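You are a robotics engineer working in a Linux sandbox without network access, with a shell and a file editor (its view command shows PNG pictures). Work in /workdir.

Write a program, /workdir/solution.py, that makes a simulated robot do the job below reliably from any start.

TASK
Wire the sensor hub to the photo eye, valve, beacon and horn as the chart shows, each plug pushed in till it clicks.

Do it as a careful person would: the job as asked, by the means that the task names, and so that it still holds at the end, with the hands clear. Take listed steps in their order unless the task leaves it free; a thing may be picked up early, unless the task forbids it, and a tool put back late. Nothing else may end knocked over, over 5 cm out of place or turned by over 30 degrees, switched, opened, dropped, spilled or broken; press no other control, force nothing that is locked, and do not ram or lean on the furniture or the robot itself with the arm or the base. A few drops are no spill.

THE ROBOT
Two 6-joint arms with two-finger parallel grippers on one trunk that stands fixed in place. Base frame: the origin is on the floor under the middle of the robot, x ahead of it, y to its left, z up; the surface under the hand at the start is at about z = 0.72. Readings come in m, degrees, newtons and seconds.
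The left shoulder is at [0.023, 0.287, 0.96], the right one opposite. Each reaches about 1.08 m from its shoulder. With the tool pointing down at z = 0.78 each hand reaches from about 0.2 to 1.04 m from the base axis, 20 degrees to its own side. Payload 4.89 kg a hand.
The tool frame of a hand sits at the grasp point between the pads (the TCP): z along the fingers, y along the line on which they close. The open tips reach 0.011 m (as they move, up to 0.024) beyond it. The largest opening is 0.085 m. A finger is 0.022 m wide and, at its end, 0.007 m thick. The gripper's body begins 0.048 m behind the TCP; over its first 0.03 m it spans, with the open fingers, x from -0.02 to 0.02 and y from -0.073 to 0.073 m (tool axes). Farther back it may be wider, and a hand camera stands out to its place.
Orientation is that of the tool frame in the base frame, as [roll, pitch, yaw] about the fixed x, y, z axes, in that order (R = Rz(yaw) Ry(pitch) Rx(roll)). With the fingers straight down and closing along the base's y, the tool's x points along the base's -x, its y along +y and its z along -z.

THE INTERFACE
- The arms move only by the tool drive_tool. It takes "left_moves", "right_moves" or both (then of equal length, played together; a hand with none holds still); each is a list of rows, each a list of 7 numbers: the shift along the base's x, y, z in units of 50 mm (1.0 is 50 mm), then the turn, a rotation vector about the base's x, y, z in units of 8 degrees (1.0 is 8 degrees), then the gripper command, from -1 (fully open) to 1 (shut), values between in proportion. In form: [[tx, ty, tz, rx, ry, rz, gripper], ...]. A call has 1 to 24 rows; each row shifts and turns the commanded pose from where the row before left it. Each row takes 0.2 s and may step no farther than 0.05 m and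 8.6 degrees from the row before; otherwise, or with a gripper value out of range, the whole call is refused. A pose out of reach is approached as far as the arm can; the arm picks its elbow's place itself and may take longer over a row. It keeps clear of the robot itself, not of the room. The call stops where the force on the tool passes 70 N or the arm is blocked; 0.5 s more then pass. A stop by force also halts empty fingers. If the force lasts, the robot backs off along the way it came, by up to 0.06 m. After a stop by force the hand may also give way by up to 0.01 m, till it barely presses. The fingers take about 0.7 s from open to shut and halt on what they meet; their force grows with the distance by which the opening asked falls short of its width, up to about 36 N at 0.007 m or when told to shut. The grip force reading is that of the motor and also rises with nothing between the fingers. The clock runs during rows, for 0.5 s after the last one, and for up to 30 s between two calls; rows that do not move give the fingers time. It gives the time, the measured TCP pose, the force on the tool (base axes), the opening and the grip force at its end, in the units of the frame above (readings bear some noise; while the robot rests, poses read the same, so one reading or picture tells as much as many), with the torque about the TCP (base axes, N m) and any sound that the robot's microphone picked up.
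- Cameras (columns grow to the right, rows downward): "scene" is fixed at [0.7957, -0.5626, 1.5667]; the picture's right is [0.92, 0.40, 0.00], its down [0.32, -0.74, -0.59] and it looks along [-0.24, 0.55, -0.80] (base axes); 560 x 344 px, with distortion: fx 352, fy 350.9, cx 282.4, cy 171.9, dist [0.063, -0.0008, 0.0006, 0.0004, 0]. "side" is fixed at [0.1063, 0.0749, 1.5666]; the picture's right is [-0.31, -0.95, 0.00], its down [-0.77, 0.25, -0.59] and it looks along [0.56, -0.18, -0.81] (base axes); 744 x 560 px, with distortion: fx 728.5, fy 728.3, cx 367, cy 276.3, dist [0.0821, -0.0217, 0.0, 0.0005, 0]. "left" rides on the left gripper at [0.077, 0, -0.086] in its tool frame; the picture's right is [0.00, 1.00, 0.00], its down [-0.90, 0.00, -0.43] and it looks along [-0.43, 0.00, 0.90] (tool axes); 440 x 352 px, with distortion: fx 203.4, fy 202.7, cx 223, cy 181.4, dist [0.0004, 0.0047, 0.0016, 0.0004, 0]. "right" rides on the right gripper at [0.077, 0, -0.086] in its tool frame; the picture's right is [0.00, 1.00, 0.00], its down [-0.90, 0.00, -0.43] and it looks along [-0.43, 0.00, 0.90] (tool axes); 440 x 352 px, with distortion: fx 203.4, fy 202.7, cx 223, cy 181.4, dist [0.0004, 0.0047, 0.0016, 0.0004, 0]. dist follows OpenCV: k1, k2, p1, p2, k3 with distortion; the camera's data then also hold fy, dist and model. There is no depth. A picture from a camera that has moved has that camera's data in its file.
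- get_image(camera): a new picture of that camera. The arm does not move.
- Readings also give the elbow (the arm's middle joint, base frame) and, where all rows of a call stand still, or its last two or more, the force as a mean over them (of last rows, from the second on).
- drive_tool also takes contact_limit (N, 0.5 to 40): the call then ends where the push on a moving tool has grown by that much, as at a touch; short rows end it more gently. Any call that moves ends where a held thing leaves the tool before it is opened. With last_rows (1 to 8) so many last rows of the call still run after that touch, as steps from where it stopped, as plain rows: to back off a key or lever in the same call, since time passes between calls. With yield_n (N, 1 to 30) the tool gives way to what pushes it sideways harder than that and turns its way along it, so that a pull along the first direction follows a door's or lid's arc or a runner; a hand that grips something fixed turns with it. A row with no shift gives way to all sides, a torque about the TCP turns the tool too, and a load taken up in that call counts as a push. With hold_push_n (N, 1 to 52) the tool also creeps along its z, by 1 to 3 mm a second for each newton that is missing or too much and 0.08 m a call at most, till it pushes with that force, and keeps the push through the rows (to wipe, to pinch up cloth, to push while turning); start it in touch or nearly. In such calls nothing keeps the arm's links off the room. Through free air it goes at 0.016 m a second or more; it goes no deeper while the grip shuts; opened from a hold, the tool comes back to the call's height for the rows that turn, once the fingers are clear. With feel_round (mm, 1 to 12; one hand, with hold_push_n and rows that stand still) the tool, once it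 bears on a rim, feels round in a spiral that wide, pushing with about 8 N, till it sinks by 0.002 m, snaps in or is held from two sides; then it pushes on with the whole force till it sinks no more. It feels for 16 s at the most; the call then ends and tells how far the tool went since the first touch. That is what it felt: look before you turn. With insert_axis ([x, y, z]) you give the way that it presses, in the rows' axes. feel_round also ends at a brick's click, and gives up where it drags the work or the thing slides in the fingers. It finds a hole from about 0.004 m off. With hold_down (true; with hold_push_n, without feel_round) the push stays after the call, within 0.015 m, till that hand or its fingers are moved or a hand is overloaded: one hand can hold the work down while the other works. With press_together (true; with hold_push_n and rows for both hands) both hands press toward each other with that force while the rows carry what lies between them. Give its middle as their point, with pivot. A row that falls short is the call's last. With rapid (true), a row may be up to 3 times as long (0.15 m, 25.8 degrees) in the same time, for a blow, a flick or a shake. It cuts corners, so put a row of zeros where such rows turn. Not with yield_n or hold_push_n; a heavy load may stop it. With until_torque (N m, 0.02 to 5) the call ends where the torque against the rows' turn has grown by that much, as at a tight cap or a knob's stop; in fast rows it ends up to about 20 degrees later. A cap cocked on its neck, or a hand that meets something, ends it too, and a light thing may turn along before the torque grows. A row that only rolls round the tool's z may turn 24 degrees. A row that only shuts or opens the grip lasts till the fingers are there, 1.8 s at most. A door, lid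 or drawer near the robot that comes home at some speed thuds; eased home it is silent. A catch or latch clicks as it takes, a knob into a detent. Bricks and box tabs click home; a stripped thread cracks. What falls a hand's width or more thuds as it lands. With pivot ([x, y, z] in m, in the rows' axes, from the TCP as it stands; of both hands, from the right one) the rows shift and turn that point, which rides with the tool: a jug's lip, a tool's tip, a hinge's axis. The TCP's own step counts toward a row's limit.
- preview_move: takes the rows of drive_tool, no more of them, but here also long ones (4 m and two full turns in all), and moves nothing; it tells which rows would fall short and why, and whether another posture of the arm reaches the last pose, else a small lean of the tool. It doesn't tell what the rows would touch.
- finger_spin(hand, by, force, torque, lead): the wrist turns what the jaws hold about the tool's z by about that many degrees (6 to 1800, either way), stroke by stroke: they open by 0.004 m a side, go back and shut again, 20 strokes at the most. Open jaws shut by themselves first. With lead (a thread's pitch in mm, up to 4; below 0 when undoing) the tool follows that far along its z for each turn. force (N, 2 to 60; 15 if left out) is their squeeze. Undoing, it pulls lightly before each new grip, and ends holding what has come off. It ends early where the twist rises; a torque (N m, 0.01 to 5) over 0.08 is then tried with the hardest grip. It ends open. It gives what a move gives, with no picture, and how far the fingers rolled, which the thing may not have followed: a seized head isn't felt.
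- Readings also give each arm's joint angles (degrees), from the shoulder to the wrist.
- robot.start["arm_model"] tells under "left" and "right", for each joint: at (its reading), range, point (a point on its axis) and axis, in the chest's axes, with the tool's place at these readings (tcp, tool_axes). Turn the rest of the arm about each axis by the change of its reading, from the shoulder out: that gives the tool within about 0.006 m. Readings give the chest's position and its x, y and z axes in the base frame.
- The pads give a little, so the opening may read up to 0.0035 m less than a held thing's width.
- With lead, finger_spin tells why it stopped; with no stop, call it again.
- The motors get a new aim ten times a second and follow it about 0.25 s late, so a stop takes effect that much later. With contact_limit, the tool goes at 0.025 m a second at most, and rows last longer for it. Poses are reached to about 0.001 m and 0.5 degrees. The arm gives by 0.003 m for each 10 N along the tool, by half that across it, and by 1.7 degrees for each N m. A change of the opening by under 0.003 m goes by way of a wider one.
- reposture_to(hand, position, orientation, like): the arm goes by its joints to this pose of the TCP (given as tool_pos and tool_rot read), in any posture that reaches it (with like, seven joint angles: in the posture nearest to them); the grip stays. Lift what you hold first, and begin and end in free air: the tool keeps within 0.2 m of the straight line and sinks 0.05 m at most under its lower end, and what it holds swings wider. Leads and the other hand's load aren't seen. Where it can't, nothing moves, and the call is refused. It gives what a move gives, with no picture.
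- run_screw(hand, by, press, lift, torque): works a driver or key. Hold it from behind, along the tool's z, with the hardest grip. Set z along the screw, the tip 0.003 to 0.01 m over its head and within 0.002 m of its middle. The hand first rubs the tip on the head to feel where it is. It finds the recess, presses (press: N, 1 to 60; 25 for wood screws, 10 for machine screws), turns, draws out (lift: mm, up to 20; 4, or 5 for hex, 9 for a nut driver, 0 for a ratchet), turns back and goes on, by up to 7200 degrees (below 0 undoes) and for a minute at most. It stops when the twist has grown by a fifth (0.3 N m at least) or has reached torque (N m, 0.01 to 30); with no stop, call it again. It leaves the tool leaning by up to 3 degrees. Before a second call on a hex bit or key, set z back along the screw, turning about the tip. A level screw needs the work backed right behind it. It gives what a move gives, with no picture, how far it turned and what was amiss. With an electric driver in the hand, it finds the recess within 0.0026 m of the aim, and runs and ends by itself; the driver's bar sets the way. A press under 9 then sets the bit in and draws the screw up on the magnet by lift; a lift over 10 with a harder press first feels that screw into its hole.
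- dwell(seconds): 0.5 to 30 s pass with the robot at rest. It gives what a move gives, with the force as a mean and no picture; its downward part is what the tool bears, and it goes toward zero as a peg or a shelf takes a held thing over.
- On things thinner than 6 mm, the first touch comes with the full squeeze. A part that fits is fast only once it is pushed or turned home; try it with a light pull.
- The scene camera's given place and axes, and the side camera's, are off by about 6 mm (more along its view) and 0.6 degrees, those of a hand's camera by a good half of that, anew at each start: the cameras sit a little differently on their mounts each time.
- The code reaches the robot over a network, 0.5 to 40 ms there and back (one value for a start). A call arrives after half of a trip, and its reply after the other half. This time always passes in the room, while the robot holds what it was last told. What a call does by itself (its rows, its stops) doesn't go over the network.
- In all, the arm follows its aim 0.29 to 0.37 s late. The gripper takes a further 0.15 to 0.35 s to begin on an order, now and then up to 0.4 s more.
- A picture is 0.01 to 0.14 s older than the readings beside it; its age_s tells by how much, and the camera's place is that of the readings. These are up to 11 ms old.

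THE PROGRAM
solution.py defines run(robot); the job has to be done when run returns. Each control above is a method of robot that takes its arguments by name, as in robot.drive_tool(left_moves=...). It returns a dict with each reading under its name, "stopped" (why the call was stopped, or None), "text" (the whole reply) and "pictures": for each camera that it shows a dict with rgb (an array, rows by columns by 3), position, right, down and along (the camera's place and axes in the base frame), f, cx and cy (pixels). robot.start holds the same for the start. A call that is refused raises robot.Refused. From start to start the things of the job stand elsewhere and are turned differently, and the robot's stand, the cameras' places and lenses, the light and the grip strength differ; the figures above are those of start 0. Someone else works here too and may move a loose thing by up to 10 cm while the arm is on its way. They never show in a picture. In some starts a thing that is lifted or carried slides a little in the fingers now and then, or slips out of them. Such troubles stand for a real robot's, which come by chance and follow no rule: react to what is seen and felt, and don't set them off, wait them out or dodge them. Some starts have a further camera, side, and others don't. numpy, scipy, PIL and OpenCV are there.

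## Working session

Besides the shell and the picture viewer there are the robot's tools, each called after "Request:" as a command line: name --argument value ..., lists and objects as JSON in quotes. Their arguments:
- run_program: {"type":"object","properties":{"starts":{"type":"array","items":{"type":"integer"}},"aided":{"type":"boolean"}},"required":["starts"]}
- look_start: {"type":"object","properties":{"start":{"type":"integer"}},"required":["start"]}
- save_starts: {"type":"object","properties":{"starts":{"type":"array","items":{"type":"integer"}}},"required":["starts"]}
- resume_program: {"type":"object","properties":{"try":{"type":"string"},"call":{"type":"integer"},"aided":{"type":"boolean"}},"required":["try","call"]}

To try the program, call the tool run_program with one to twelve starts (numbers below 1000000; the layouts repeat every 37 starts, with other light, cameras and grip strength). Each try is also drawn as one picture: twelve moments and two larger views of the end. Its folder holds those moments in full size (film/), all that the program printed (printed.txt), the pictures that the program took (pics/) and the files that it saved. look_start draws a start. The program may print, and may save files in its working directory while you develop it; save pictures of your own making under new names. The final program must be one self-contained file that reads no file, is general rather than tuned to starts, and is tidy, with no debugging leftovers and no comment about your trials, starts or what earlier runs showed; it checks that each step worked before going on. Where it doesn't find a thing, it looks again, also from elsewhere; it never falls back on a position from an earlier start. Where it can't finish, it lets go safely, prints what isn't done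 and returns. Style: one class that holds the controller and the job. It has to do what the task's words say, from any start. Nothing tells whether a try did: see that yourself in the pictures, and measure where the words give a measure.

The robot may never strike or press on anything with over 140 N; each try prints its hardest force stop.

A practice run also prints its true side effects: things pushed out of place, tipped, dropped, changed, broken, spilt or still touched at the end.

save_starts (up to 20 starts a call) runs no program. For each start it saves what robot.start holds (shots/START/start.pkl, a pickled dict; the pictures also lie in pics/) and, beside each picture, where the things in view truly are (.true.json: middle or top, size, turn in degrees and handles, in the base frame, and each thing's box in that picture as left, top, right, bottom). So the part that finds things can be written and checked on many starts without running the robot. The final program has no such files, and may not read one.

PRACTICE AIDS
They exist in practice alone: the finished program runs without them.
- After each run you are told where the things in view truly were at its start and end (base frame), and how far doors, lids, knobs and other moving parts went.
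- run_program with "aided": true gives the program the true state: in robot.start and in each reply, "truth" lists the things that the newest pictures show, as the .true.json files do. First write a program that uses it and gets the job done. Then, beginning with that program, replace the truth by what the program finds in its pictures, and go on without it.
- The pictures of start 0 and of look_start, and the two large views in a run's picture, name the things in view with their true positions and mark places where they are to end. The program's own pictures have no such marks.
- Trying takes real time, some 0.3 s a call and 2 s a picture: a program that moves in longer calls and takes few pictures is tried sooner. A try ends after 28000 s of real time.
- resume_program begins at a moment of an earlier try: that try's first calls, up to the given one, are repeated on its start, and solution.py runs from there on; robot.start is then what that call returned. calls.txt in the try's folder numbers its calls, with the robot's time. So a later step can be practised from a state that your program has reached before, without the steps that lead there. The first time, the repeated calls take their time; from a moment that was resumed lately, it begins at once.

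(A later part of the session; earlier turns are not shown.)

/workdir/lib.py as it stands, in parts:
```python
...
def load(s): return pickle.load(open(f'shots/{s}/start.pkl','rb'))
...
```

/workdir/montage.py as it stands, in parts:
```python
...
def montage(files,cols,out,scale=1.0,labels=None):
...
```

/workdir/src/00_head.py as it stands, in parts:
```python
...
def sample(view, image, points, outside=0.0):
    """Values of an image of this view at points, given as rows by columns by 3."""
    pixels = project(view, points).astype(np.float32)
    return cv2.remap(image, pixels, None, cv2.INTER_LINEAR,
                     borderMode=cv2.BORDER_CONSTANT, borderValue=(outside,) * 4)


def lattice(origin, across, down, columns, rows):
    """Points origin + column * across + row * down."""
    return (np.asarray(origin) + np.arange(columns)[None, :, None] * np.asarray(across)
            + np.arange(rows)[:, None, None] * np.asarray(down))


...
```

```bash
cd /workdir && ls && ls src && cat src/00_head.py src/dbg.py src/10_motion.py
```

```text
ba0.py
lib.py
montage.py
pics
row.py
rows.pkl
rows2.pkl
runs
shots
solution.py
src
start0
v
xbase.py
00_head.py
10_motion.py
20_row.py
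dbg.py
t_stage1.py
"""Wire the sensor hub to the photo eye, valve, beacon and horn.

All planning is done in the bench frame: its origin is at the foot of the
hub's front face, x runs to the right along the row of devices, y points into
their faces and z up. Lengths are in metres and angles in degrees.
"""
from types import SimpleNamespace

import cv2
import numpy as np
from scipy import ndimage
from scipy.optimize import least_squares
from scipy.spatial.transform import Rotation

# The wiring chart: colour of the plugs -> (hub port, device).
CHART = {"red": ("port 1", "beacon"), "green": ("port 2", "eye"),
         "white": ("port 3", "horn"), "blue": ("port 4", "valve")}

# The row of devices: place of each socket along it, and the housings.
SOCKETS = {"eye": -0.250, "valve": -0.160, "port 1": -0.063, "port 2": -0.021,
           "port 3": 0.021, "port 4": 0.063, "beacon": 0.160, "horn": 0.250}
SOCKET_HEIGHT = 0.030
BOX_HEIGHT, BOX_DEPTH = 0.058, 0.044
HOUSINGS = ([(-0.085, 0.085, 0, BOX_DEPTH, 0, BOX_HEIGHT)]
            + [(x - 0.0275, x + 0.0275, 0, BOX_DEPTH, 0, BOX_HEIGHT)
               for x in (-0.25, -0.16, 0.16, 0.25)]
            + [(x - 0.018, x + 0.018, 0.004, 0.04, BOX_HEIGHT, top)
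               for x, top in ((-0.25, 0.066), (-0.16, 0.086), (0.16, 0.094),
                              (0.25, 0.088))])
TABLE_Z = 0.72

# A plug along its axis, from the middle of its coloured body.
BOOT_END, BODY_HALF, NUT_END, PIN_END = -0.023, 0.012, 0.022, 0.031
PLUG_RADIUS, CABLE_RADIUS, CABLE_LENGTH = 0.007, 0.0025, 0.39

FINGER_REACH = 0.0238  # how far the nearly shut fingertips stand beyond the TCP
MAX_OPENING = 0.085
CAMERA_IN_TOOL = np.array([0.077, 0.0, -0.086])
UP = np.array([0.0, 0.0, 1.0])


def direction(heading, pitch=0.0):
    """Unit vector with this heading that rises by this pitch."""
    h, p = np.radians(heading), np.radians(pitch)
    return np.array([np.cos(h) * np.cos(p), np.sin(h) * np.cos(p), np.sin(p)])


def turn(axes, angles):
    return Rotation.from_euler(axes, angles, degrees=True).as_matrix()


def attitude(heading, lean=0.0, roll=0.0):
    """Tool axes with the fingers down and the camera behind the heading.

    Lean swings the fingers forward; roll turns the hand about the heading.
    """
    return turn("ZXY", [heading, roll, -lean]) @ np.diag([-1.0, 1.0, -1.0])


def wrap(angle):
    return (angle + 180.0) % 360.0 - 180.0


def ramp(value, low, high):
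    """0 at low, 1 at high, linear between."""
    return np.clip((value - low) / (high - low), 0.0, 1.0)


def corners(box):
    return np.array([(x, y, z) for x in box[:2] for y in box[2:4] for z in box[4:]])


def project(view, points):
    """Pixels of points in a view."""
    c = (np.asarray(points) - view.position) @ view.axes.T
    depth = np.maximum(c[..., 2], 1e-3)
    x, y = c[..., 0] / depth, c[..., 1] / depth
    k1, k2, p1, p2, k3 = view.dist
    r2 = np.minimum(x * x + y * y, 3.0)
    gain = 1 + r2 * (k1 + r2 * (k2 + r2 * k3))
    xd = x * gain + 2 * p1 * x * y + p2 * (r2 + 2 * x * x)
    yd = y * gain + p1 * (r2 + 2 * y * y) + 2 * p2 * x * y
    return np.stack([view.lens[0, 0] * xd + view.lens[0, 2],
                     view.lens[1, 1] * yd + view.lens[1, 2]], axis=-1)


def on_level(view, pixels, height):
    """Where the rays through these pixels meet a level plane."""
    pixels = np.asarray(pixels, float)
    flat = cv2.undistortPoints(pixels.reshape(-1, 1, 2), view.lens, view.dist)
    rays = np.c_[flat.reshape(-1, 2), np.ones(len(flat))] @ view.axes
    steps = (height - view.position[2]) / np.minimum(rays[:, 2], -1e-3)
    return (view.position + rays * steps[:, None]).reshape(pixels.shape[:-1] + (3,))


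def sample(view, image, points, outside=0.0):
    """Values of an image of this view at points, given as rows by columns by 3."""
    pixels = project(view, points).astype(np.float32)
    return cv2.remap(image, pixels, None, cv2.INTER_LINEAR,
                     borderMode=cv2.BORDER_CONSTANT, borderValue=(outside,) * 4)


def lattice(origin, across, down, columns, rows):
    """Points origin + column * across + row * down."""
    return (np.asarray(origin) + np.arange(columns)[None, :, None] * np.asarray(across)
            + np.arange(rows)[:, None, None] * np.asarray(down))


def silhouette(view, solids):
    """Mask of the pixels that convex solids, given by their corners, cover."""
    mask = np.zeros(view.rgb.shape[:2], np.uint8)
    for solid in solids:
        pixels = np.clip(project(view, solid), -4000, 4000)
        cv2.fillConvexPoly(mask, cv2.convexHull(np.round(pixels * 16).astype(np.int32)),
                           1, shift=4)
    return mask


def hand_boxes(opening):
    """The hand as boxes in the tool frame; the first four are pads and their backs."""
    s = opening / 2
    dz = np.sqrt(0.0575 ** 2 - (s - 0.0057) ** 2) - 0.0573
    half = [(-0.011, 0.011, s, s + 0.007, dz - 0.014, dz + FINGER_REACH),
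            (-0.007, 0.007, s + 0.007, s + 0.0135, dz - 0.020, dz + 0.017),
            (-0.014, 0.014, s, s + 0.016, dz - 0.040, dz - 0.014),
            (-0.014, 0.014, s + 0.016, s + 0.031, dz - 0.036, dz - 0.021),
            (-0.014, 0.014, s + 0.016, min(s + 0.041, 0.073), -0.052, dz - 0.036),
            (-0.020, 0.020, min(s, 0.008), s + 0.014, -0.090, dz - 0.040),
            (-0.010, 0.010, 0.0, 0.073, -0.100, -0.051)]
    boxes = [box for x0, x1, y0, y1, z0, z1 in half
             for box in ((x0, x1, y0, y1, z0, z1), (x0, x1, -y1, -y0, z0, z1))]
    return boxes + [(-0.038, 0.038, -0.040, 0.040, -0.200, -0.100),
                    (-0.057, -0.032, -0.015, 0.015, -0.125, -0.083),
                    (0.038, 0.100, -0.015, 0.015, -0.130, -0.083)]


import pickle, time
np.set_printoptions(precision=2, suppress=True, linewidth=200)
def log(*a):
    print(*a)
_K = [0]
def keep(job, view):
    _K[0] += 1
    print("VIEW", _K[0])
    d = dict(view.__dict__); d["state"] = dict(origin=job.origin, axes=job.axes, mount=job.mount, pose=job.pose(), width=job.width(), sockets=job.sockets, wired=dict(getattr(job, "wired", {})), readings={k: v for k, v in job.readings.items() if k not in ("pictures",)})
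    pickle.dump(d, open(f"view{_K[0]:03d}.pkl", "wb"))


class Wiring:
    """The controller and the job."""

    def __init__(self, robot):
        self.robot = robot
        self.readings = dict(robot.start)
        self.hand = "right"
        self.origin = np.array([0.0, 0.0, TABLE_Z])  # of the bench frame
        self.axes = np.eye(3)                        # its axes, as columns
        self.mount = np.zeros(6)                     # error of the hand camera's mount
        self.sockets = {name: np.array([x, 0.0, SOCKET_HEIGHT])
                        for name, x in SOCKETS.items()}
        self.aim = {hand: self.measured(hand) for hand in ("left", "right")}
        self.opening = {"left": MAX_OPENING, "right": MAX_OPENING}
        self.sounds = ""

    # ------------------------------------------------------------------ moving

    def measured(self, hand):
        """Place and axes of a tool in the base frame."""
        return (np.array(self.readings[f"{hand}_tool_pos"], float),
                turn("xyz", self.readings[f"{hand}_tool_rot"]))

    def pose(self):
        """Place and axes of the working tool in the bench frame."""
        place, axes = self.measured(self.hand)
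        return (place - self.origin) @ self.axes, self.axes.T @ axes

    def force(self):
        return np.array(self.readings[f"{self.hand}_wrist_force"]) @ self.axes

    def width(self):
        return self.readings[f"{self.hand}_width"]

    def drive(self, steps, **options):
        """Play steps (shift, rotation vector; base frame); returns why they stopped."""
        grip = 1 - 2 * self.opening[self.hand] / MAX_OPENING
        rows = [[float(v) for v in (*(shift / 0.05), *(spin / 8), grip)]
                for shift, spin in steps]
        for first in range(0, len(rows), 24):
            reply = self.robot.drive_tool(
                **{f"{self.hand}_moves": rows[first:first + 24]}, **options)
            self.readings.update(reply)
            self.sounds += " ".join(line for line in reply["text"].splitlines()
                                    if line.startswith("heard"))
            log("drive", reply["clock"], self.pose()[0] * 1000, self.force(), self.width(), (reply["stopped"] or "")[:70], [l for l in reply["text"].splitlines() if not l.startswith(("left", "right", "clock", "chest", "stopped"))])  #DBG
            if reply["stopped"]:
                return reply["stopped"]
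        return None

    def follow(self, poses, pace=0.045, rest=0, **options):
        """Move through poses of the bench frame; returns why the hand stopped short.

        The aim, which the rows are counted from, is drawn toward the measured
        pose after each move, so that the arm's standing errors are taken out.
        """
        place, axes = self.aim[self.hand]
        steps = []
        for to_place, to_axes in poses:
            to_place, to_axes = self.origin + self.axes @ to_place, self.axes @ to_axes
            shift = to_place - place
            spin = Rotation.from_matrix(to_axes @ axes.T).as_rotvec(degrees=True)
            count = int(np.ceil(max(np.linalg.norm(shift) / pace,
                                    np.linalg.norm(spin) / 8.4, 1e-6)))
            steps += [(shift / count, spin / count)] * count
            place, axes = to_place, to_axes
        stopped = self.drive(steps + [(np.zeros(3), np.zeros(3))] * rest, **options)
        at_place, at_axes = self.measured(self.hand)
        slant = Rotation.from_matrix(at_axes @ axes.T)
        off = np.linalg.norm(at_place - place)
        if np.linalg.norm(self.force()) > 3 and not stopped:
            self.aim[self.hand] = place, axes
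        else:
            pull = 1.0 if stopped or off > 0.003 else 0.4
            twist = 1.0 if slant.magnitude() > np.radians(1.5) else 0.3
            self.aim[self.hand] = (
                place + pull * (at_place - place),
                Rotation.from_rotvec(twist * slant.as_rotvec()).as_matrix() @ axes)
        return stopped

    def move(self, place, axes, **options):
        return self.follow([(place, axes)], **options)

    def set_opening(self, opening):
        self.opening[self.hand] = opening
        self.drive([(np.zeros(3), np.zeros(3))])

    def heading(self):
        """Heading of the working tool, unwrapped about the way that its arm points."""
        place, axes = self.pose()
        return self.unwrapped(place, np.degrees(np.arctan2(-axes[0, 1], axes[1, 1])))

    def unwrapped(self, place, heading):
        """The heading, within half a turn of the way that the arm points there."""
        away = place - self.shoulder(self.hand)
        outward = np.degrees(np.arctan2(away[1], away[0]))
        return outward + wrap(heading - outward)

    def shoulder(self, hand):
        point = self.robot.start["arm_model"][hand]["point"][0]
        base = np.add(self.robot.start["chest position"], point)
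        return (base - self.origin) @ self.axes

    def arm_margin(self, place, axes, hand=None):
        """How much farther the arm could stretch at this pose; below 0 it is out of reach."""
        hand = hand or self.hand
        side = 1.0 if hand == "right" else -1.0
        upper_and_fore, offset, knuckle, tool = 0.817, 0.134, 0.1, 0.242
        wrist = place - tool * axes[:, 2] - self.shoulder(hand)
        out = np.hypot(wrist[0], wrist[1])
        if out < 0.3:
            return -1.0
        swing = np.degrees(np.arctan2(wrist[1], wrist[0]) - side * np.arcsin(offset / out))
        across = direction(swing + 90)
        link = np.cross(axes[:, 2], across)
        link /= np.linalg.norm(link)
        roll = np.degrees(np.arctan2(link @ axes[:, 1], -link @ axes[:, 0]))
        if abs(roll) > 165:
            return -1.0
        return upper_and_fore - np.linalg.norm(wrist - knuckle * link - side * offset * across)

    def travel(self, place, heading, lean=0.0, roll=0.0, over=0.13, **options):
        """Go to a pose by way of a height, turning the wrist the way that its joint allows."""
        start, axes = self.pose()
        first, last = self.heading(), self.unwrapped(place, heading)
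        high = max(over, min(start[2], place[2]))
        raised = np.append(start[:2], max(high, start[2]))
        above = np.append(place[:2], max(high, place[2]))
        goal = attitude(last, lean, roll)
        tilts = Rotation.from_matrix([turn("z", -first) @ axes, turn("z", -last) @ goal])
        change = (tilts[1] * tilts[0].inv()).as_rotvec()
        count = int(np.ceil(max(np.linalg.norm(above - raised) / options.get("pace", 0.045),
                                abs(last - first) / 7.0,
                                np.degrees(np.linalg.norm(change)) / 4.5, 1e-6)))
        poses = [(raised, axes)] if raised[2] > start[2] + 0.002 else []
        for part in np.linspace(0, 1, count + 1)[1:]:
            tilt = (Rotation.from_rotvec(part * change) * tilts[0]).as_matrix()
            poses.append((raised + part * (above - raised),
                          turn("z", first + part * (last - first)) @ tilt))
        if above[2] > place[2]:
            poses.append((place, goal))
        return self.follow(poses, **options)

    def park(self):
        """Raise the hand and draw it back toward its shoulder."""
        place, axes = self.pose()
        place[2] = max(place[2], 0.46)
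        shoulder = self.shoulder(self.hand)
        forward = self.axes.T @ np.array([0.27, 0.0, 0.0])
        self.follow([(place, axes), (np.append((shoulder + forward)[:2], place[2]), axes)])
```

```bash
cd /workdir && cat src/20_row.py src/t_stage1.py lib.py montage.py
```

```text
    # ----------------------------------------------------------------- looking

    def view_of(self, picture, mount=None):
        """A picture with its camera's place in the bench frame."""
        view = SimpleNamespace(
            picture=picture, rgb=picture["rgb"],
            lens=np.array([[picture["f"], 0, picture["cx"]],
                           [0, picture.get("fy", picture["f"]), picture["cy"]], [0, 0, 1.0]]),
            dist=np.array(picture.get("dist", np.zeros(5)), float))
        self.place_view(view, np.zeros(6) if mount is None else mount)
        return view

    def place_view(self, view, mount):
        picture = view.picture
        axes = np.array([picture["right"], picture["down"], picture["along"]], float)
        view.position = (picture["position"] + mount[:3] @ axes - self.origin) @ self.axes
        view.axes = Rotation.from_rotvec(mount[3:]).as_matrix() @ axes @ self.axes

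    def look(self):
        """A new view from the working hand; view.clear marks what the hand does not hide."""
        picture = self.robot.get_image(camera=self.hand)["pictures"][self.hand]
        view = self.view_of(picture, self.mount)
        place, axes = self.pose()
        parts = [place + corners(box) @ axes.T for box in hand_boxes(self.width())[:-3]]
        view.clear = 1 - cv2.dilate(silhouette(view, parts), np.ones((5, 5), np.uint8))
        keep(self, view)  #DBG
        return view

    def look_at(self, spot, heading, slope, distance):
        """A view of a spot from this far, looking along the heading and down by the slope."""
        lean = 90 - slope - 17
        camera = spot - distance * direction(heading, -slope)
        self.travel(camera - attitude(heading, lean) @ CAMERA_IN_TOOL, heading, lean, rest=2)
        return self.look()

    # ---------------------------------------------------------- finding the row

    def row_in(self, picture):
        """Best match (score, origin, heading) of the devices' coloured tops in a picture."""
        view = self.view_of(picture)
        rgb = view.rgb.astype(np.float32) + 4
        cast = np.median(rgb.reshape(-1, 3), axis=0) / np.float32([1.1, 1.0, 0.9])
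        red, green, blue = np.log(rgb / cast).transpose(2, 0, 1)
        cues = np.dstack([
            ramp(green - blue, 0.55, 0.9) * ramp(red - green, 0.55, 0.4) * ramp(red - green, -0.1, 0),
            ramp(blue - red, 0.15, 0.5),
            ramp(red - green, 0.4, 0.6) * ramp(green - blue, 0.4, 0.8)]).astype(np.float32)
        cell = 0.005
        points = lattice([0.1, -1.0, TABLE_Z + BOX_HEIGHT], [cell, 0, 0], [0, cell, 0], 240, 400)
        plan = cv2.blur(sample(view, cues, (points - self.origin) @ self.axes), (3, 3))
        rows, columns = np.nonzero(cv2.blur(plan[..., 0], (5, 5)) > 0.6)
        pattern = [  # weight, cue, places from the middle of the hub's top
            (2.0, 0, [(x, y) for x in np.linspace(-0.075, 0.075, 7) for y in (-0.014, 0, 0.014)]),
            (-0.5, 0, [(x, y) for x in (-0.1, 0.1) for y in (-0.012, 0.012)]
             + [(x, 0.034) for x in (-0.06, -0.02, 0.02, 0.06)]),
            (1.0, 1, [(SOCKETS["valve"] + x, y) for x in (-0.018, 0.018) for y in (-0.013, 0.013)]),
            (1.0, 2, [(SOCKETS["beacon"] + x, y) for x in (-0.006, 0.006) for y in (-0.006, 0.006)])]
        best = (0.0, None, None)
        for heading in range(-180, 180, 2) if len(rows) else ():
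            axes = turn("z", heading)
            score = 0
            for weight, cue, places in pattern:
                step = np.round(np.array(places) @ axes[:2, :2].T / cell).astype(int)
                score = score + weight * plan[np.clip(rows[:, None] + step[:, 1], 0, 399),
                                              np.clip(columns[:, None] + step[:, 0], 0, 239),
                                              cue].mean(axis=1)
            i = score.argmax()
            if score[i] > best[0]:
                top = points[rows[i], columns[i]]
                best = (score[i], top - axes @ [0, BOX_DEPTH / 2, BOX_HEIGHT], heading)
        return best

    def hole_scores(self, view, spot, reach):
        """How much each place of a face, within reach of a spot, looks like a socket."""
        cell = 0.0005
        half = int(reach / cell) + 17
        points = lattice(spot - half * cell * np.array([1, 0, 1]), [cell, 0, 0], [0, 0, cell],
                         2 * half + 1, 2 * half + 1)
        grey = np.log(sample(view, view.rgb.astype(np.float32).mean(axis=2), points) + 8)
        seen = sample(view, view.clear.astype(np.float32), points)
        radius = np.hypot(*np.mgrid[-17:18, -17:18]) * cell
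        hole, ring = ramp(radius, 0.0036, 0.0026), ramp(abs(radius - 0.0064), 0.002, 0.001)

        def mean(image, weights):
            return cv2.filter2D(image, -1, (weights / weights.sum()).astype(np.float32))

        level = mean(grey, ring)
        spread = np.sqrt(np.maximum(mean(grey * grey, ring) - level ** 2, 0))
        score = (level - mean(grey, hole) - spread) * (mean(seen, ring) > 0.99)
        return score[17:-17, 17:-17], points[17:-17, 17:-17]

    def hole_in(self, view, spot, reach):
        """Pixel of the socket within reach of a spot, or None."""
        score, points = self.hole_scores(view, spot, reach)
        row, column = np.unravel_index(score.argmax(), score.shape)
        if score[row, column] < 0.2 or not 1 < min(row, column) <= max(row, column) < len(score) - 2:
            return None
        peak = np.s_[max(row - 4, 0):row + 5, max(column - 4, 0):column + 5]
        weights = np.maximum(score[peak] - 0.8 * score[row, column], 0)
        return project(view, np.tensordot(weights, points[peak], 2) / weights.sum())

    def fit_row(self, sightings):
        """Fit the bench frame, the camera's mount and the sockets to (view, socket, pixel)s."""
        views = list({id(view): view for view, _, _ in sightings}.values())
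        heading = np.arctan2(self.axes[1, 0], self.axes[0, 0])
        nominal = np.array([(x, 0, SOCKET_HEIGHT) for x in SOCKETS.values()])
        pixels = np.array([pixel for _, _, pixel in sightings])

        def misfit(p):
            self.origin, self.axes, self.mount = p[:3], turn("z", np.degrees(p[3])), p[4:10]
            self.sockets = dict(zip(SOCKETS, nominal + p[10:].reshape(-1, 3)))
            for view in views:
                self.place_view(view, self.mount)
            seen = np.array([project(view, self.sockets[name]) for view, name, _ in sightings])
            errors = (seen - pixels) / 0.25
            errors /= (1 + (errors ** 2).sum(axis=1, keepdims=True) / 9) ** 0.25
            return np.r_[errors.ravel(), (p[2] - TABLE_Z) / 0.002, p[4:7] / 0.004,
                         p[7:10] / 0.007, p[10:] / 0.0005]

        guess = np.r_[self.origin, heading, self.mount, np.zeros(nominal.size)]
        errors = misfit(least_squares(misfit, guess, x_scale=0.001).x)
        return 0.25 * np.median(np.linalg.norm(errors[:pixels.size].reshape(-1, 2), axis=1))

    def measure_row(self):
        """Sight the sockets from several sides; returns the views, or None if they don't fit."""
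        ports = [name for name in SOCKETS if name.startswith("port")]
        view = self.look_at(SOCKET_HEIGHT * UP, 90, 45, 0.30)
        maps = [self.hole_scores(view, self.sockets[name], 0.035) for name in ports]
        total = sum(cv2.dilate(score, np.ones((5, 7), np.uint8)) for score, _ in maps)
        best = np.unravel_index(cv2.blur(total, (5, 5)).argmax(), total.shape)
        found = [(view, name, self.hole_in(view, points[best], 0.008))
                 for name, (_, points) in zip(ports, maps)]
        sightings = [sighting for sighting in found if sighting[2] is not None]
        if len(sightings) < 3:
            return None
        self.fit_row(sightings)
        views, sightings = [view], []
        for x, heading, slope, distance in (
                (None, 0, 0, 0), (0.12, 120, 52, 0.21), (0.19, 65, 38, 0.20), (0.0, 90, 33, 0.18),
                (-0.12, 60, 52, 0.21), (-0.19, 115, 40, 0.20)):
            if x is not None:
                views.append(self.look_at(np.array([x, 0, SOCKET_HEIGHT]), heading, slope, distance))
            for name, spot in self.sockets.items():
                away = views[-1].position - spot
                if -away[1] > 0.4 * np.linalg.norm(away):
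                    pixel = self.hole_in(views[-1], spot, 0.009)
                    if pixel is not None:
                        sightings.append((views[-1], name, pixel))
            error = self.fit_row(sightings) if sightings else np.inf
            log("fit", len(sightings), error, self.origin, self.heading_of_row(), self.mount * 1000)  #DBG
        log({k: (v * 1000).round(1).tolist() for k, v in self.sockets.items()})  #DBG
        return views if len(sightings) >= 16 and error < 0.6 else None

    def heading_of_row(self):  #DBG
        return np.degrees(np.arctan2(self.axes[1, 0], self.axes[0, 0]))  #DBG


def run(robot):
    job = Wiring(robot)
    best = max((job.row_in(p) for p in robot.start["pictures"].values()), key=lambda b: b[0])
    print(best)
    job.origin, job.axes = best[1], turn("z", best[2])
    job.hand = "left"; job.park(); job.hand = "right"
    views = job.measure_row()
    print("RESULT", views is not None, job.origin * 1000, job.heading_of_row(), job.mount * 1000)
    for x in (-0.2, 0.0, 0.2):
        job.travel(np.array([x, -0.15, 0.21]), 90, 10, rest=2); job.look()
        print("margin", job.arm_margin(*job.pose()), job.readings["right_joint angles"])
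    job.travel(np.array([0.34, -0.10, 0.24]), 90, 0, rest=2); job.look()
    print("margin", job.arm_margin(*job.pose()), job.readings["right_joint angles"])
    job.travel(np.array([0.22, -0.10, 0.16]), 0, 10, rest=2); job.look()
    print("margin", job.arm_margin(*job.pose()), job.readings["right_joint angles"])
import numpy as np, cv2, json, pickle
from scipy.spatial.transform import Rotation as Rot
np.set_printoptions(precision=4,suppress=True,linewidth=160)
class Cam:
    def __init__(s,p):
        s.rgb=p.get('rgb'); s.pos=np.array(p['position'],float)
        s.R=np.array([p['right'],p['down'],p['along']],float)
        s.K=np.array([[p['f'],0,p['cx']],[0,p.get('fy',p['f']),p['cy']],[0,0,1.]])
        s.dist=np.array(p.get('dist',[0]*5),float)
    def project(s,P):
        P=np.asarray(P,float); c=(P-s.pos)@s.R.T
        z=np.maximum(c[...,2],1e-4); x=c[...,0]/z; y=c[...,1]/z
        r2=np.minimum(x*x+y*y,4); k1,k2,p1,p2,k3=s.dist
        g=1+k1*r2+k2*r2*r2+k3*r2**3
        xd=x*g+2*p1*x*y+p2*(r2+2*x*x); yd=y*g+p1*(r2+2*y*y)+2*p2*x*y
        return np.stack([s.K[0,0]*xd+s.K[0,2],s.K[1,1]*yd+s.K[1,2]],-1)
    def ray(s,uv):
        uv=np.asarray(uv,float); n=cv2.undistortPoints(uv.reshape(-1,1,2),s.K,s.dist).reshape(uv.shape)
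        d=np.concatenate([n,np.ones(n.shape[:-1]+(1,))],-1)@s.R
        return d/np.linalg.norm(d,axis=-1,keepdims=True)
    def on_z(s,uv,z):
        d=s.ray(uv); return s.pos+d*((z-s.pos[2])/d[...,2])[...,None]
    def patch(s,o,a,b,na,nb):
        "o + col*a + row*b"
        P=np.asarray(o)+np.arange(na)[None,:,None]*np.asarray(a)+np.arange(nb)[:,None,None]*np.asarray(b)
        uv=s.project(P).astype(np.float32)
        return cv2.remap(s.rgb,uv[...,0],uv[...,1],cv2.INTER_CUBIC)
def load(s): return pickle.load(open(f'shots/{s}/start.pkl','rb'))
def truth(s):
    th={}
    for c in ['scene','side','left','right']:
        for t in json.load(open(f'shots/{s}/pics/000_{c}.true.json'))['things']: th[(t['name'],tuple(t['centre']))]=t
    return list(th.values())
def loadpic(f):
    p=json.load(open(f.replace('.png','.json'))); p['rgb']=cv2.imread(f)[...,::-1].copy(); return p
def save(f,rgb,scale=1):
    if scale!=1: rgb=cv2.resize(rgb,None,fx=scale,fy=scale,interpolation=cv2.INTER_CUBIC)
    cv2.imwrite(f,rgb[...,::-1] if rgb.ndim==3 else rgb)
def tri(cams,uvs):
    A=np.zeros((3,3));b=np.zeros(3)
    for c,uv in zip(cams,uvs):
        d=c.ray(np.array(uv,float)); M=np.eye(3)-np.outer(d,d); A+=M; b+=M@c.pos
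    return np.linalg.solve(A,b)
import copy
def mod(c,p):
    c=copy.copy(c); p=np.array(p); c.pos=c.pos+p[:3]@c.R; c.R=Rot.from_rotvec(p[3:6]).as_matrix()@c.R; return c
CAL0=np.r_[np.array([2.49,.89,-5.6])/1000,np.radians([.204,.158,.206])]
import sys,cv2,numpy as np
def montage(files,cols,out,scale=1.0,labels=None):
    ims=[cv2.imread(f) if isinstance(f,str) else f for f in files]
    ims=[cv2.resize(i,None,fx=scale,fy=scale,interpolation=cv2.INTER_CUBIC if scale>1 else cv2.INTER_AREA) for i in ims]
    h=max(i.shape[0] for i in ims); w=max(i.shape[1] for i in ims)
    rows=(len(ims)+cols-1)//cols
    M=np.zeros((rows*h,cols*w,3),np.uint8)
    for k,i in enumerate(ims):
        r,c=divmod(k,cols)
        M[r*h:r*h+i.shape[0],c*w:c*w+i.shape[1]]=i
        if labels: cv2.putText(M,str(labels[k]),(c*w+3,r*h+16),0,0.55,(0,255,255),2)
    cv2.imwrite(out,M)
if __name__=='__main__':
    out,cols,scale=sys.argv[1],int(sys.argv[2]),float(sys.argv[3])
    fs=sys.argv[4:]
    montage(fs,cols,out,scale,[f.split('/')[-1] if not f.startswith('shots') else f.split('/')[1] for f in fs])
```

```bash
cd /workdir && cat > vw.py <<'EOF'
import pickle, numpy as np, cv2, sys
from types import SimpleNamespace
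from montage import montage
def loadview(f):
    return SimpleNamespace(**pickle.load(open(f,'rb')))
if __name__=='__main__':
    out,cols,scale=sys.argv[1],int(sys.argv[2]),float(sys.argv[3])
    fs=sys.argv[4:]
    montage([loadview(f).rgb[...,::-1].copy() for f in fs],cols,out,scale,[f.split('/')[-2][4:]+'/'+f.split('/')[-1][4:7] for f in fs])
EOF
python vw.py v/a.png 4 1.0 runs/008_start1/view0{01,02,03,04,05,06,07,08,09,10,11}.pkl runs/008_start2/view008.pkl; ls runs; cat runs/008_start1/printed.txt | head -60
```

```text
003_start0
004_start0
005_start0
006_start0
007_start0
008_start1
008_start12
008_start14
008_start19
008_start2
008_start20
008_start24
008_start3
008_start31
008_start35
008_start4
008_start8
(np.float32(3.6894627), array([0.81, 0.13, 0.72]), -42)
drive 4.6 [-550.29 -104.51  458.3 ] [ 0.05 -0.36  0.5 ] 0.0851  []
drive 7.2 [  -0.8  -105.34  202.8 ] [ 0.22  0.2  -0.1 ] 0.0852  []
VIEW 1
fit 8 0.01818237682749267 [0.83 0.12 0.72] -45.11703042249254 [-0.02  4.48 -3.32  3.68  0.36  0.47]
drive 10.2 [132.66 -23.48 145.  ] [ 0.07 -0.35 -1.  ] 0.0852  []
VIEW 2
fit 12 0.026252490257385408 [0.82 0.11 0.72] -45.06647617492816 [ 0.12  2.32 -6.07  3.75 -0.82  0.88]
drive 13.6 [171.46 -41.51 125.03] [-0.14  0.57 -0.7 ] 0.0852  []
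VIEW 3
fit 15 0.04704020624264345 [0.82 0.12 0.72] -44.97330601274933 [-0.71  3.   -5.32  2.17 -2.95  1.67]
drive 16.3 [ -0.94 -37.91 112.04] [-0.49  0.07 -0.4 ] 0.0852  []
VIEW 4
fit 21 0.0711514005065624 [0.82 0.12 0.72] -44.984398751379985 [-0.58  4.28 -6.56  3.1  -3.66  0.69]
drive 19.2 [-132.78  -22.1   142.94] [ 0.21  0.78 -0.1 ] 0.0852  []
VIEW 5
fit 25 0.07783948841623028 [0.82 0.12 0.72] -45.02039279346633 [-0.78  3.73 -6.24  3.72 -3.6   0.14]
drive 22.5 [-171.94  -37.75  128.76] [ 0.92 -0.07  0.6 ] 0.0852  []
VIEW 6
fit 28 0.1112772353264685 [0.82 0.12 0.72] -45.031457278067066 [-0.64  3.99 -6.16  3.44 -3.11  0.37]
{'eye': [-250.1, 0.1, 30.0], 'valve': [-159.9, -0.0, 30.1], 'port 1': [-62.9, -0.1, 30.0], 'port 2': [-20.9, -0.0, 30.0], 'port 3': [21.1, -0.0, 30.0], 'port 4': [63.0, -0.0, 30.0], 'beacon': [160.0, 0.1, 30.0], 'horn': [249.8, 0.0, 29.9]}
RESULT True [823.22 115.62 719.91] -45.031457278067066 [-0.64  3.99 -6.16  3.44 -3.11  0.37]
drive 25.4 [-199.46 -150.05  208.99] [ 0.   -0.14  0.5 ] 0.0852  []
VIEW 7
margin 0.17201725388214595 [37.4, 36.8, 0.0, 75.8, 122.5, 88.7, -7.4]
drive 27.6 [   1.92 -150.08  210.09] [ 0.07  0.35 -1.  ] 0.0852  []
VIEW 8
margin 0.15515114655377804 [22.0, 38.9, 0.0, 71.8, 119.9, 86.1, -22.7]
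drive 29.8 [ 200.05 -151.67  206.69] [ 0.57  0.   -0.6 ] 0.0852  []
VIEW 9
margin 0.09222931287723113 [9.0, 48.5, 0.0, 55.0, 111.6, 84.1, -35.5]
drive 31.3 [ 281.99 -121.15  226.69] [-0.    0.71  0.5 ] 0.0852  []
VIEW 10
margin 0.0009149664365075694 [6.9, 71.6, 0.0, 5.4, 80.7, 87.6, -38.1]
drive 35.1 [219.12 -98.91 160.99] [ 0.42 -0.28  0.7 ] 0.0852  []
VIEW 11
margin 0.026737550918229713 [13.8, 65.0, 0.0, 29.3, 99.6, 98.4, 58.5]
```

View /workdir/v/a.png

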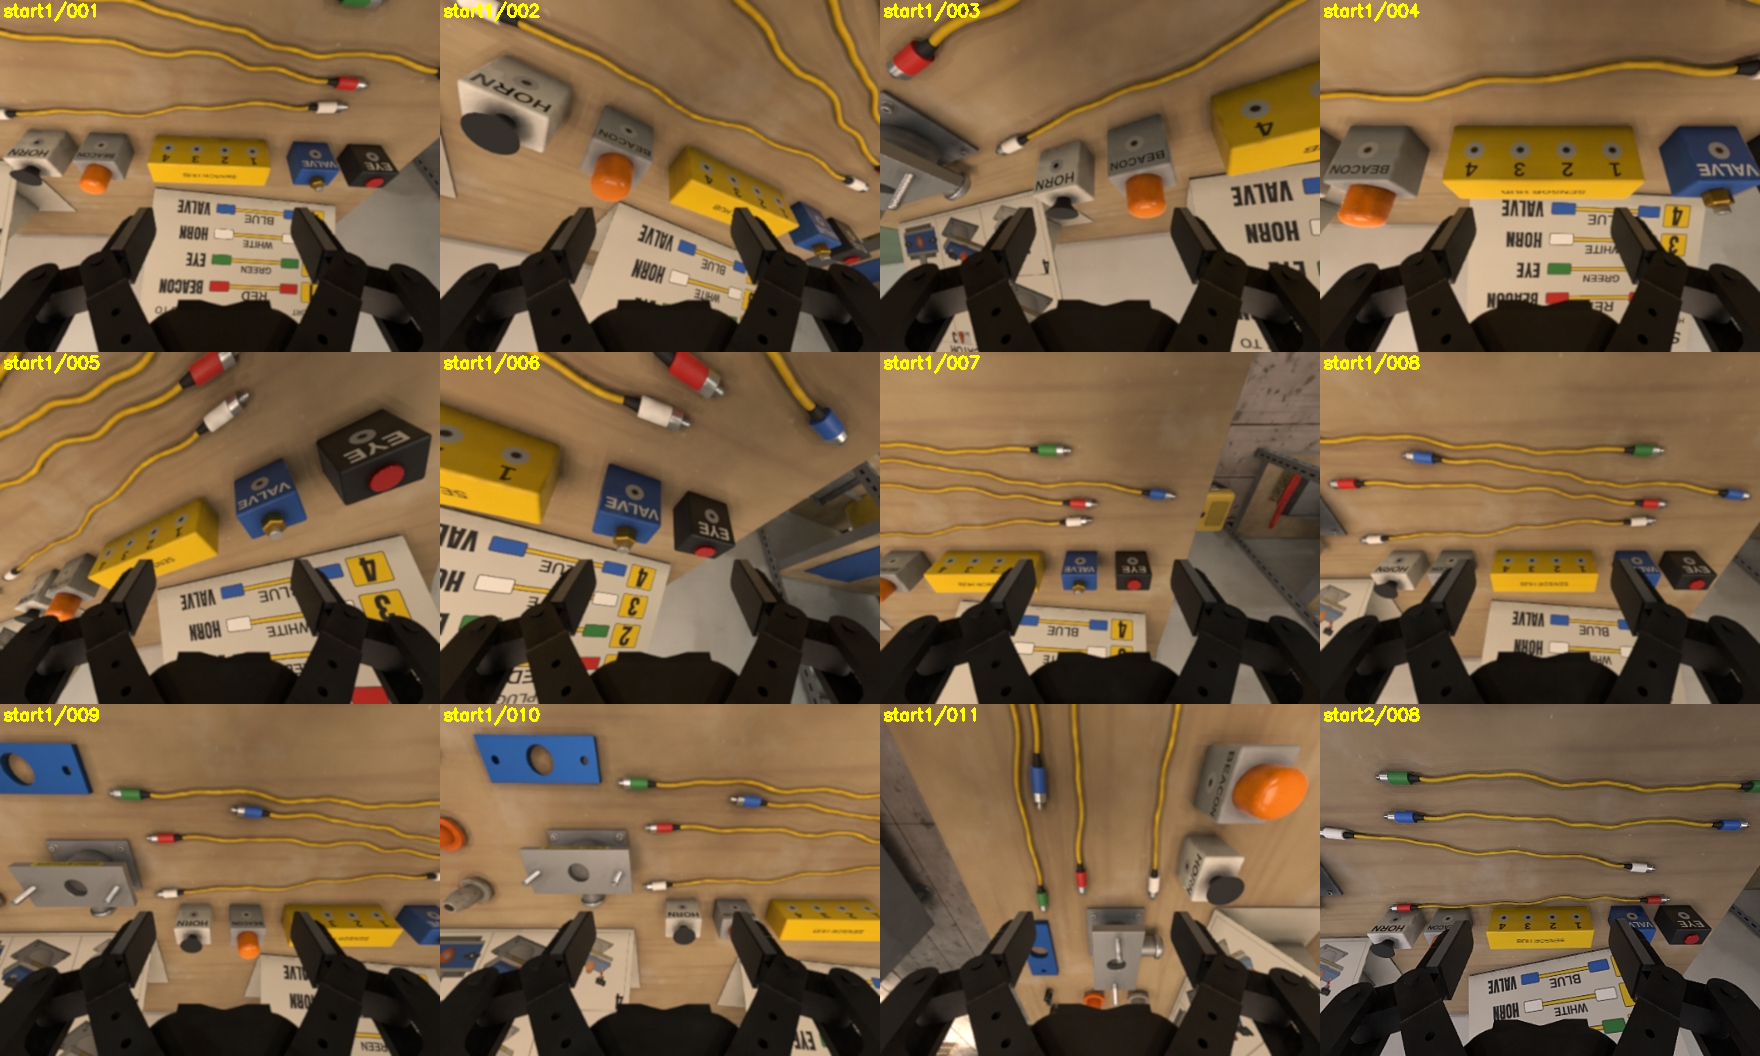

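```bash
cd /workdir && cat > plan.py <<'EOF'
import sys, numpy as np, cv2
exec(open('src/00_head.py').read())
from vw import loadview
from montage import montage
def plan(views, z=0.005, cell=0.001, x0=-0.40, x1=0.50, y0=-0.32, y1=0.06):
    pts=lattice([x0,y1,z],[cell,0,0],[0,-cell,0],int((x1-x0)/cell),int((y1-y0)/cell))
    out=np.zeros(pts.shape,np.float32); best=np.zeros(pts.shape[:2])
    for v in views:
        im=sample(v,v.rgb,pts); ok=sample(v,v.clear.astype(np.float32),pts)>0.99
        w=ok/np.linalg.norm(pts-v.position,axis=-1)
        m=w>best; out[m]=im[m]; best[m]=w[m]
    return out.astype(np.uint8)
if __name__=='__main__':
    ims=[];S=[1,2,3,4,8,14,19,20,24,35]
    for s in S:
        ims.append(plan([loadview(f'runs/008_start{s}/view{k:03d}.pkl') for k in (7,8,9)])[...,::-1].copy())
    montage(ims,2,'v/a.png',1.0,S)
EOF
python plan.py
```

```text
(no output)
```

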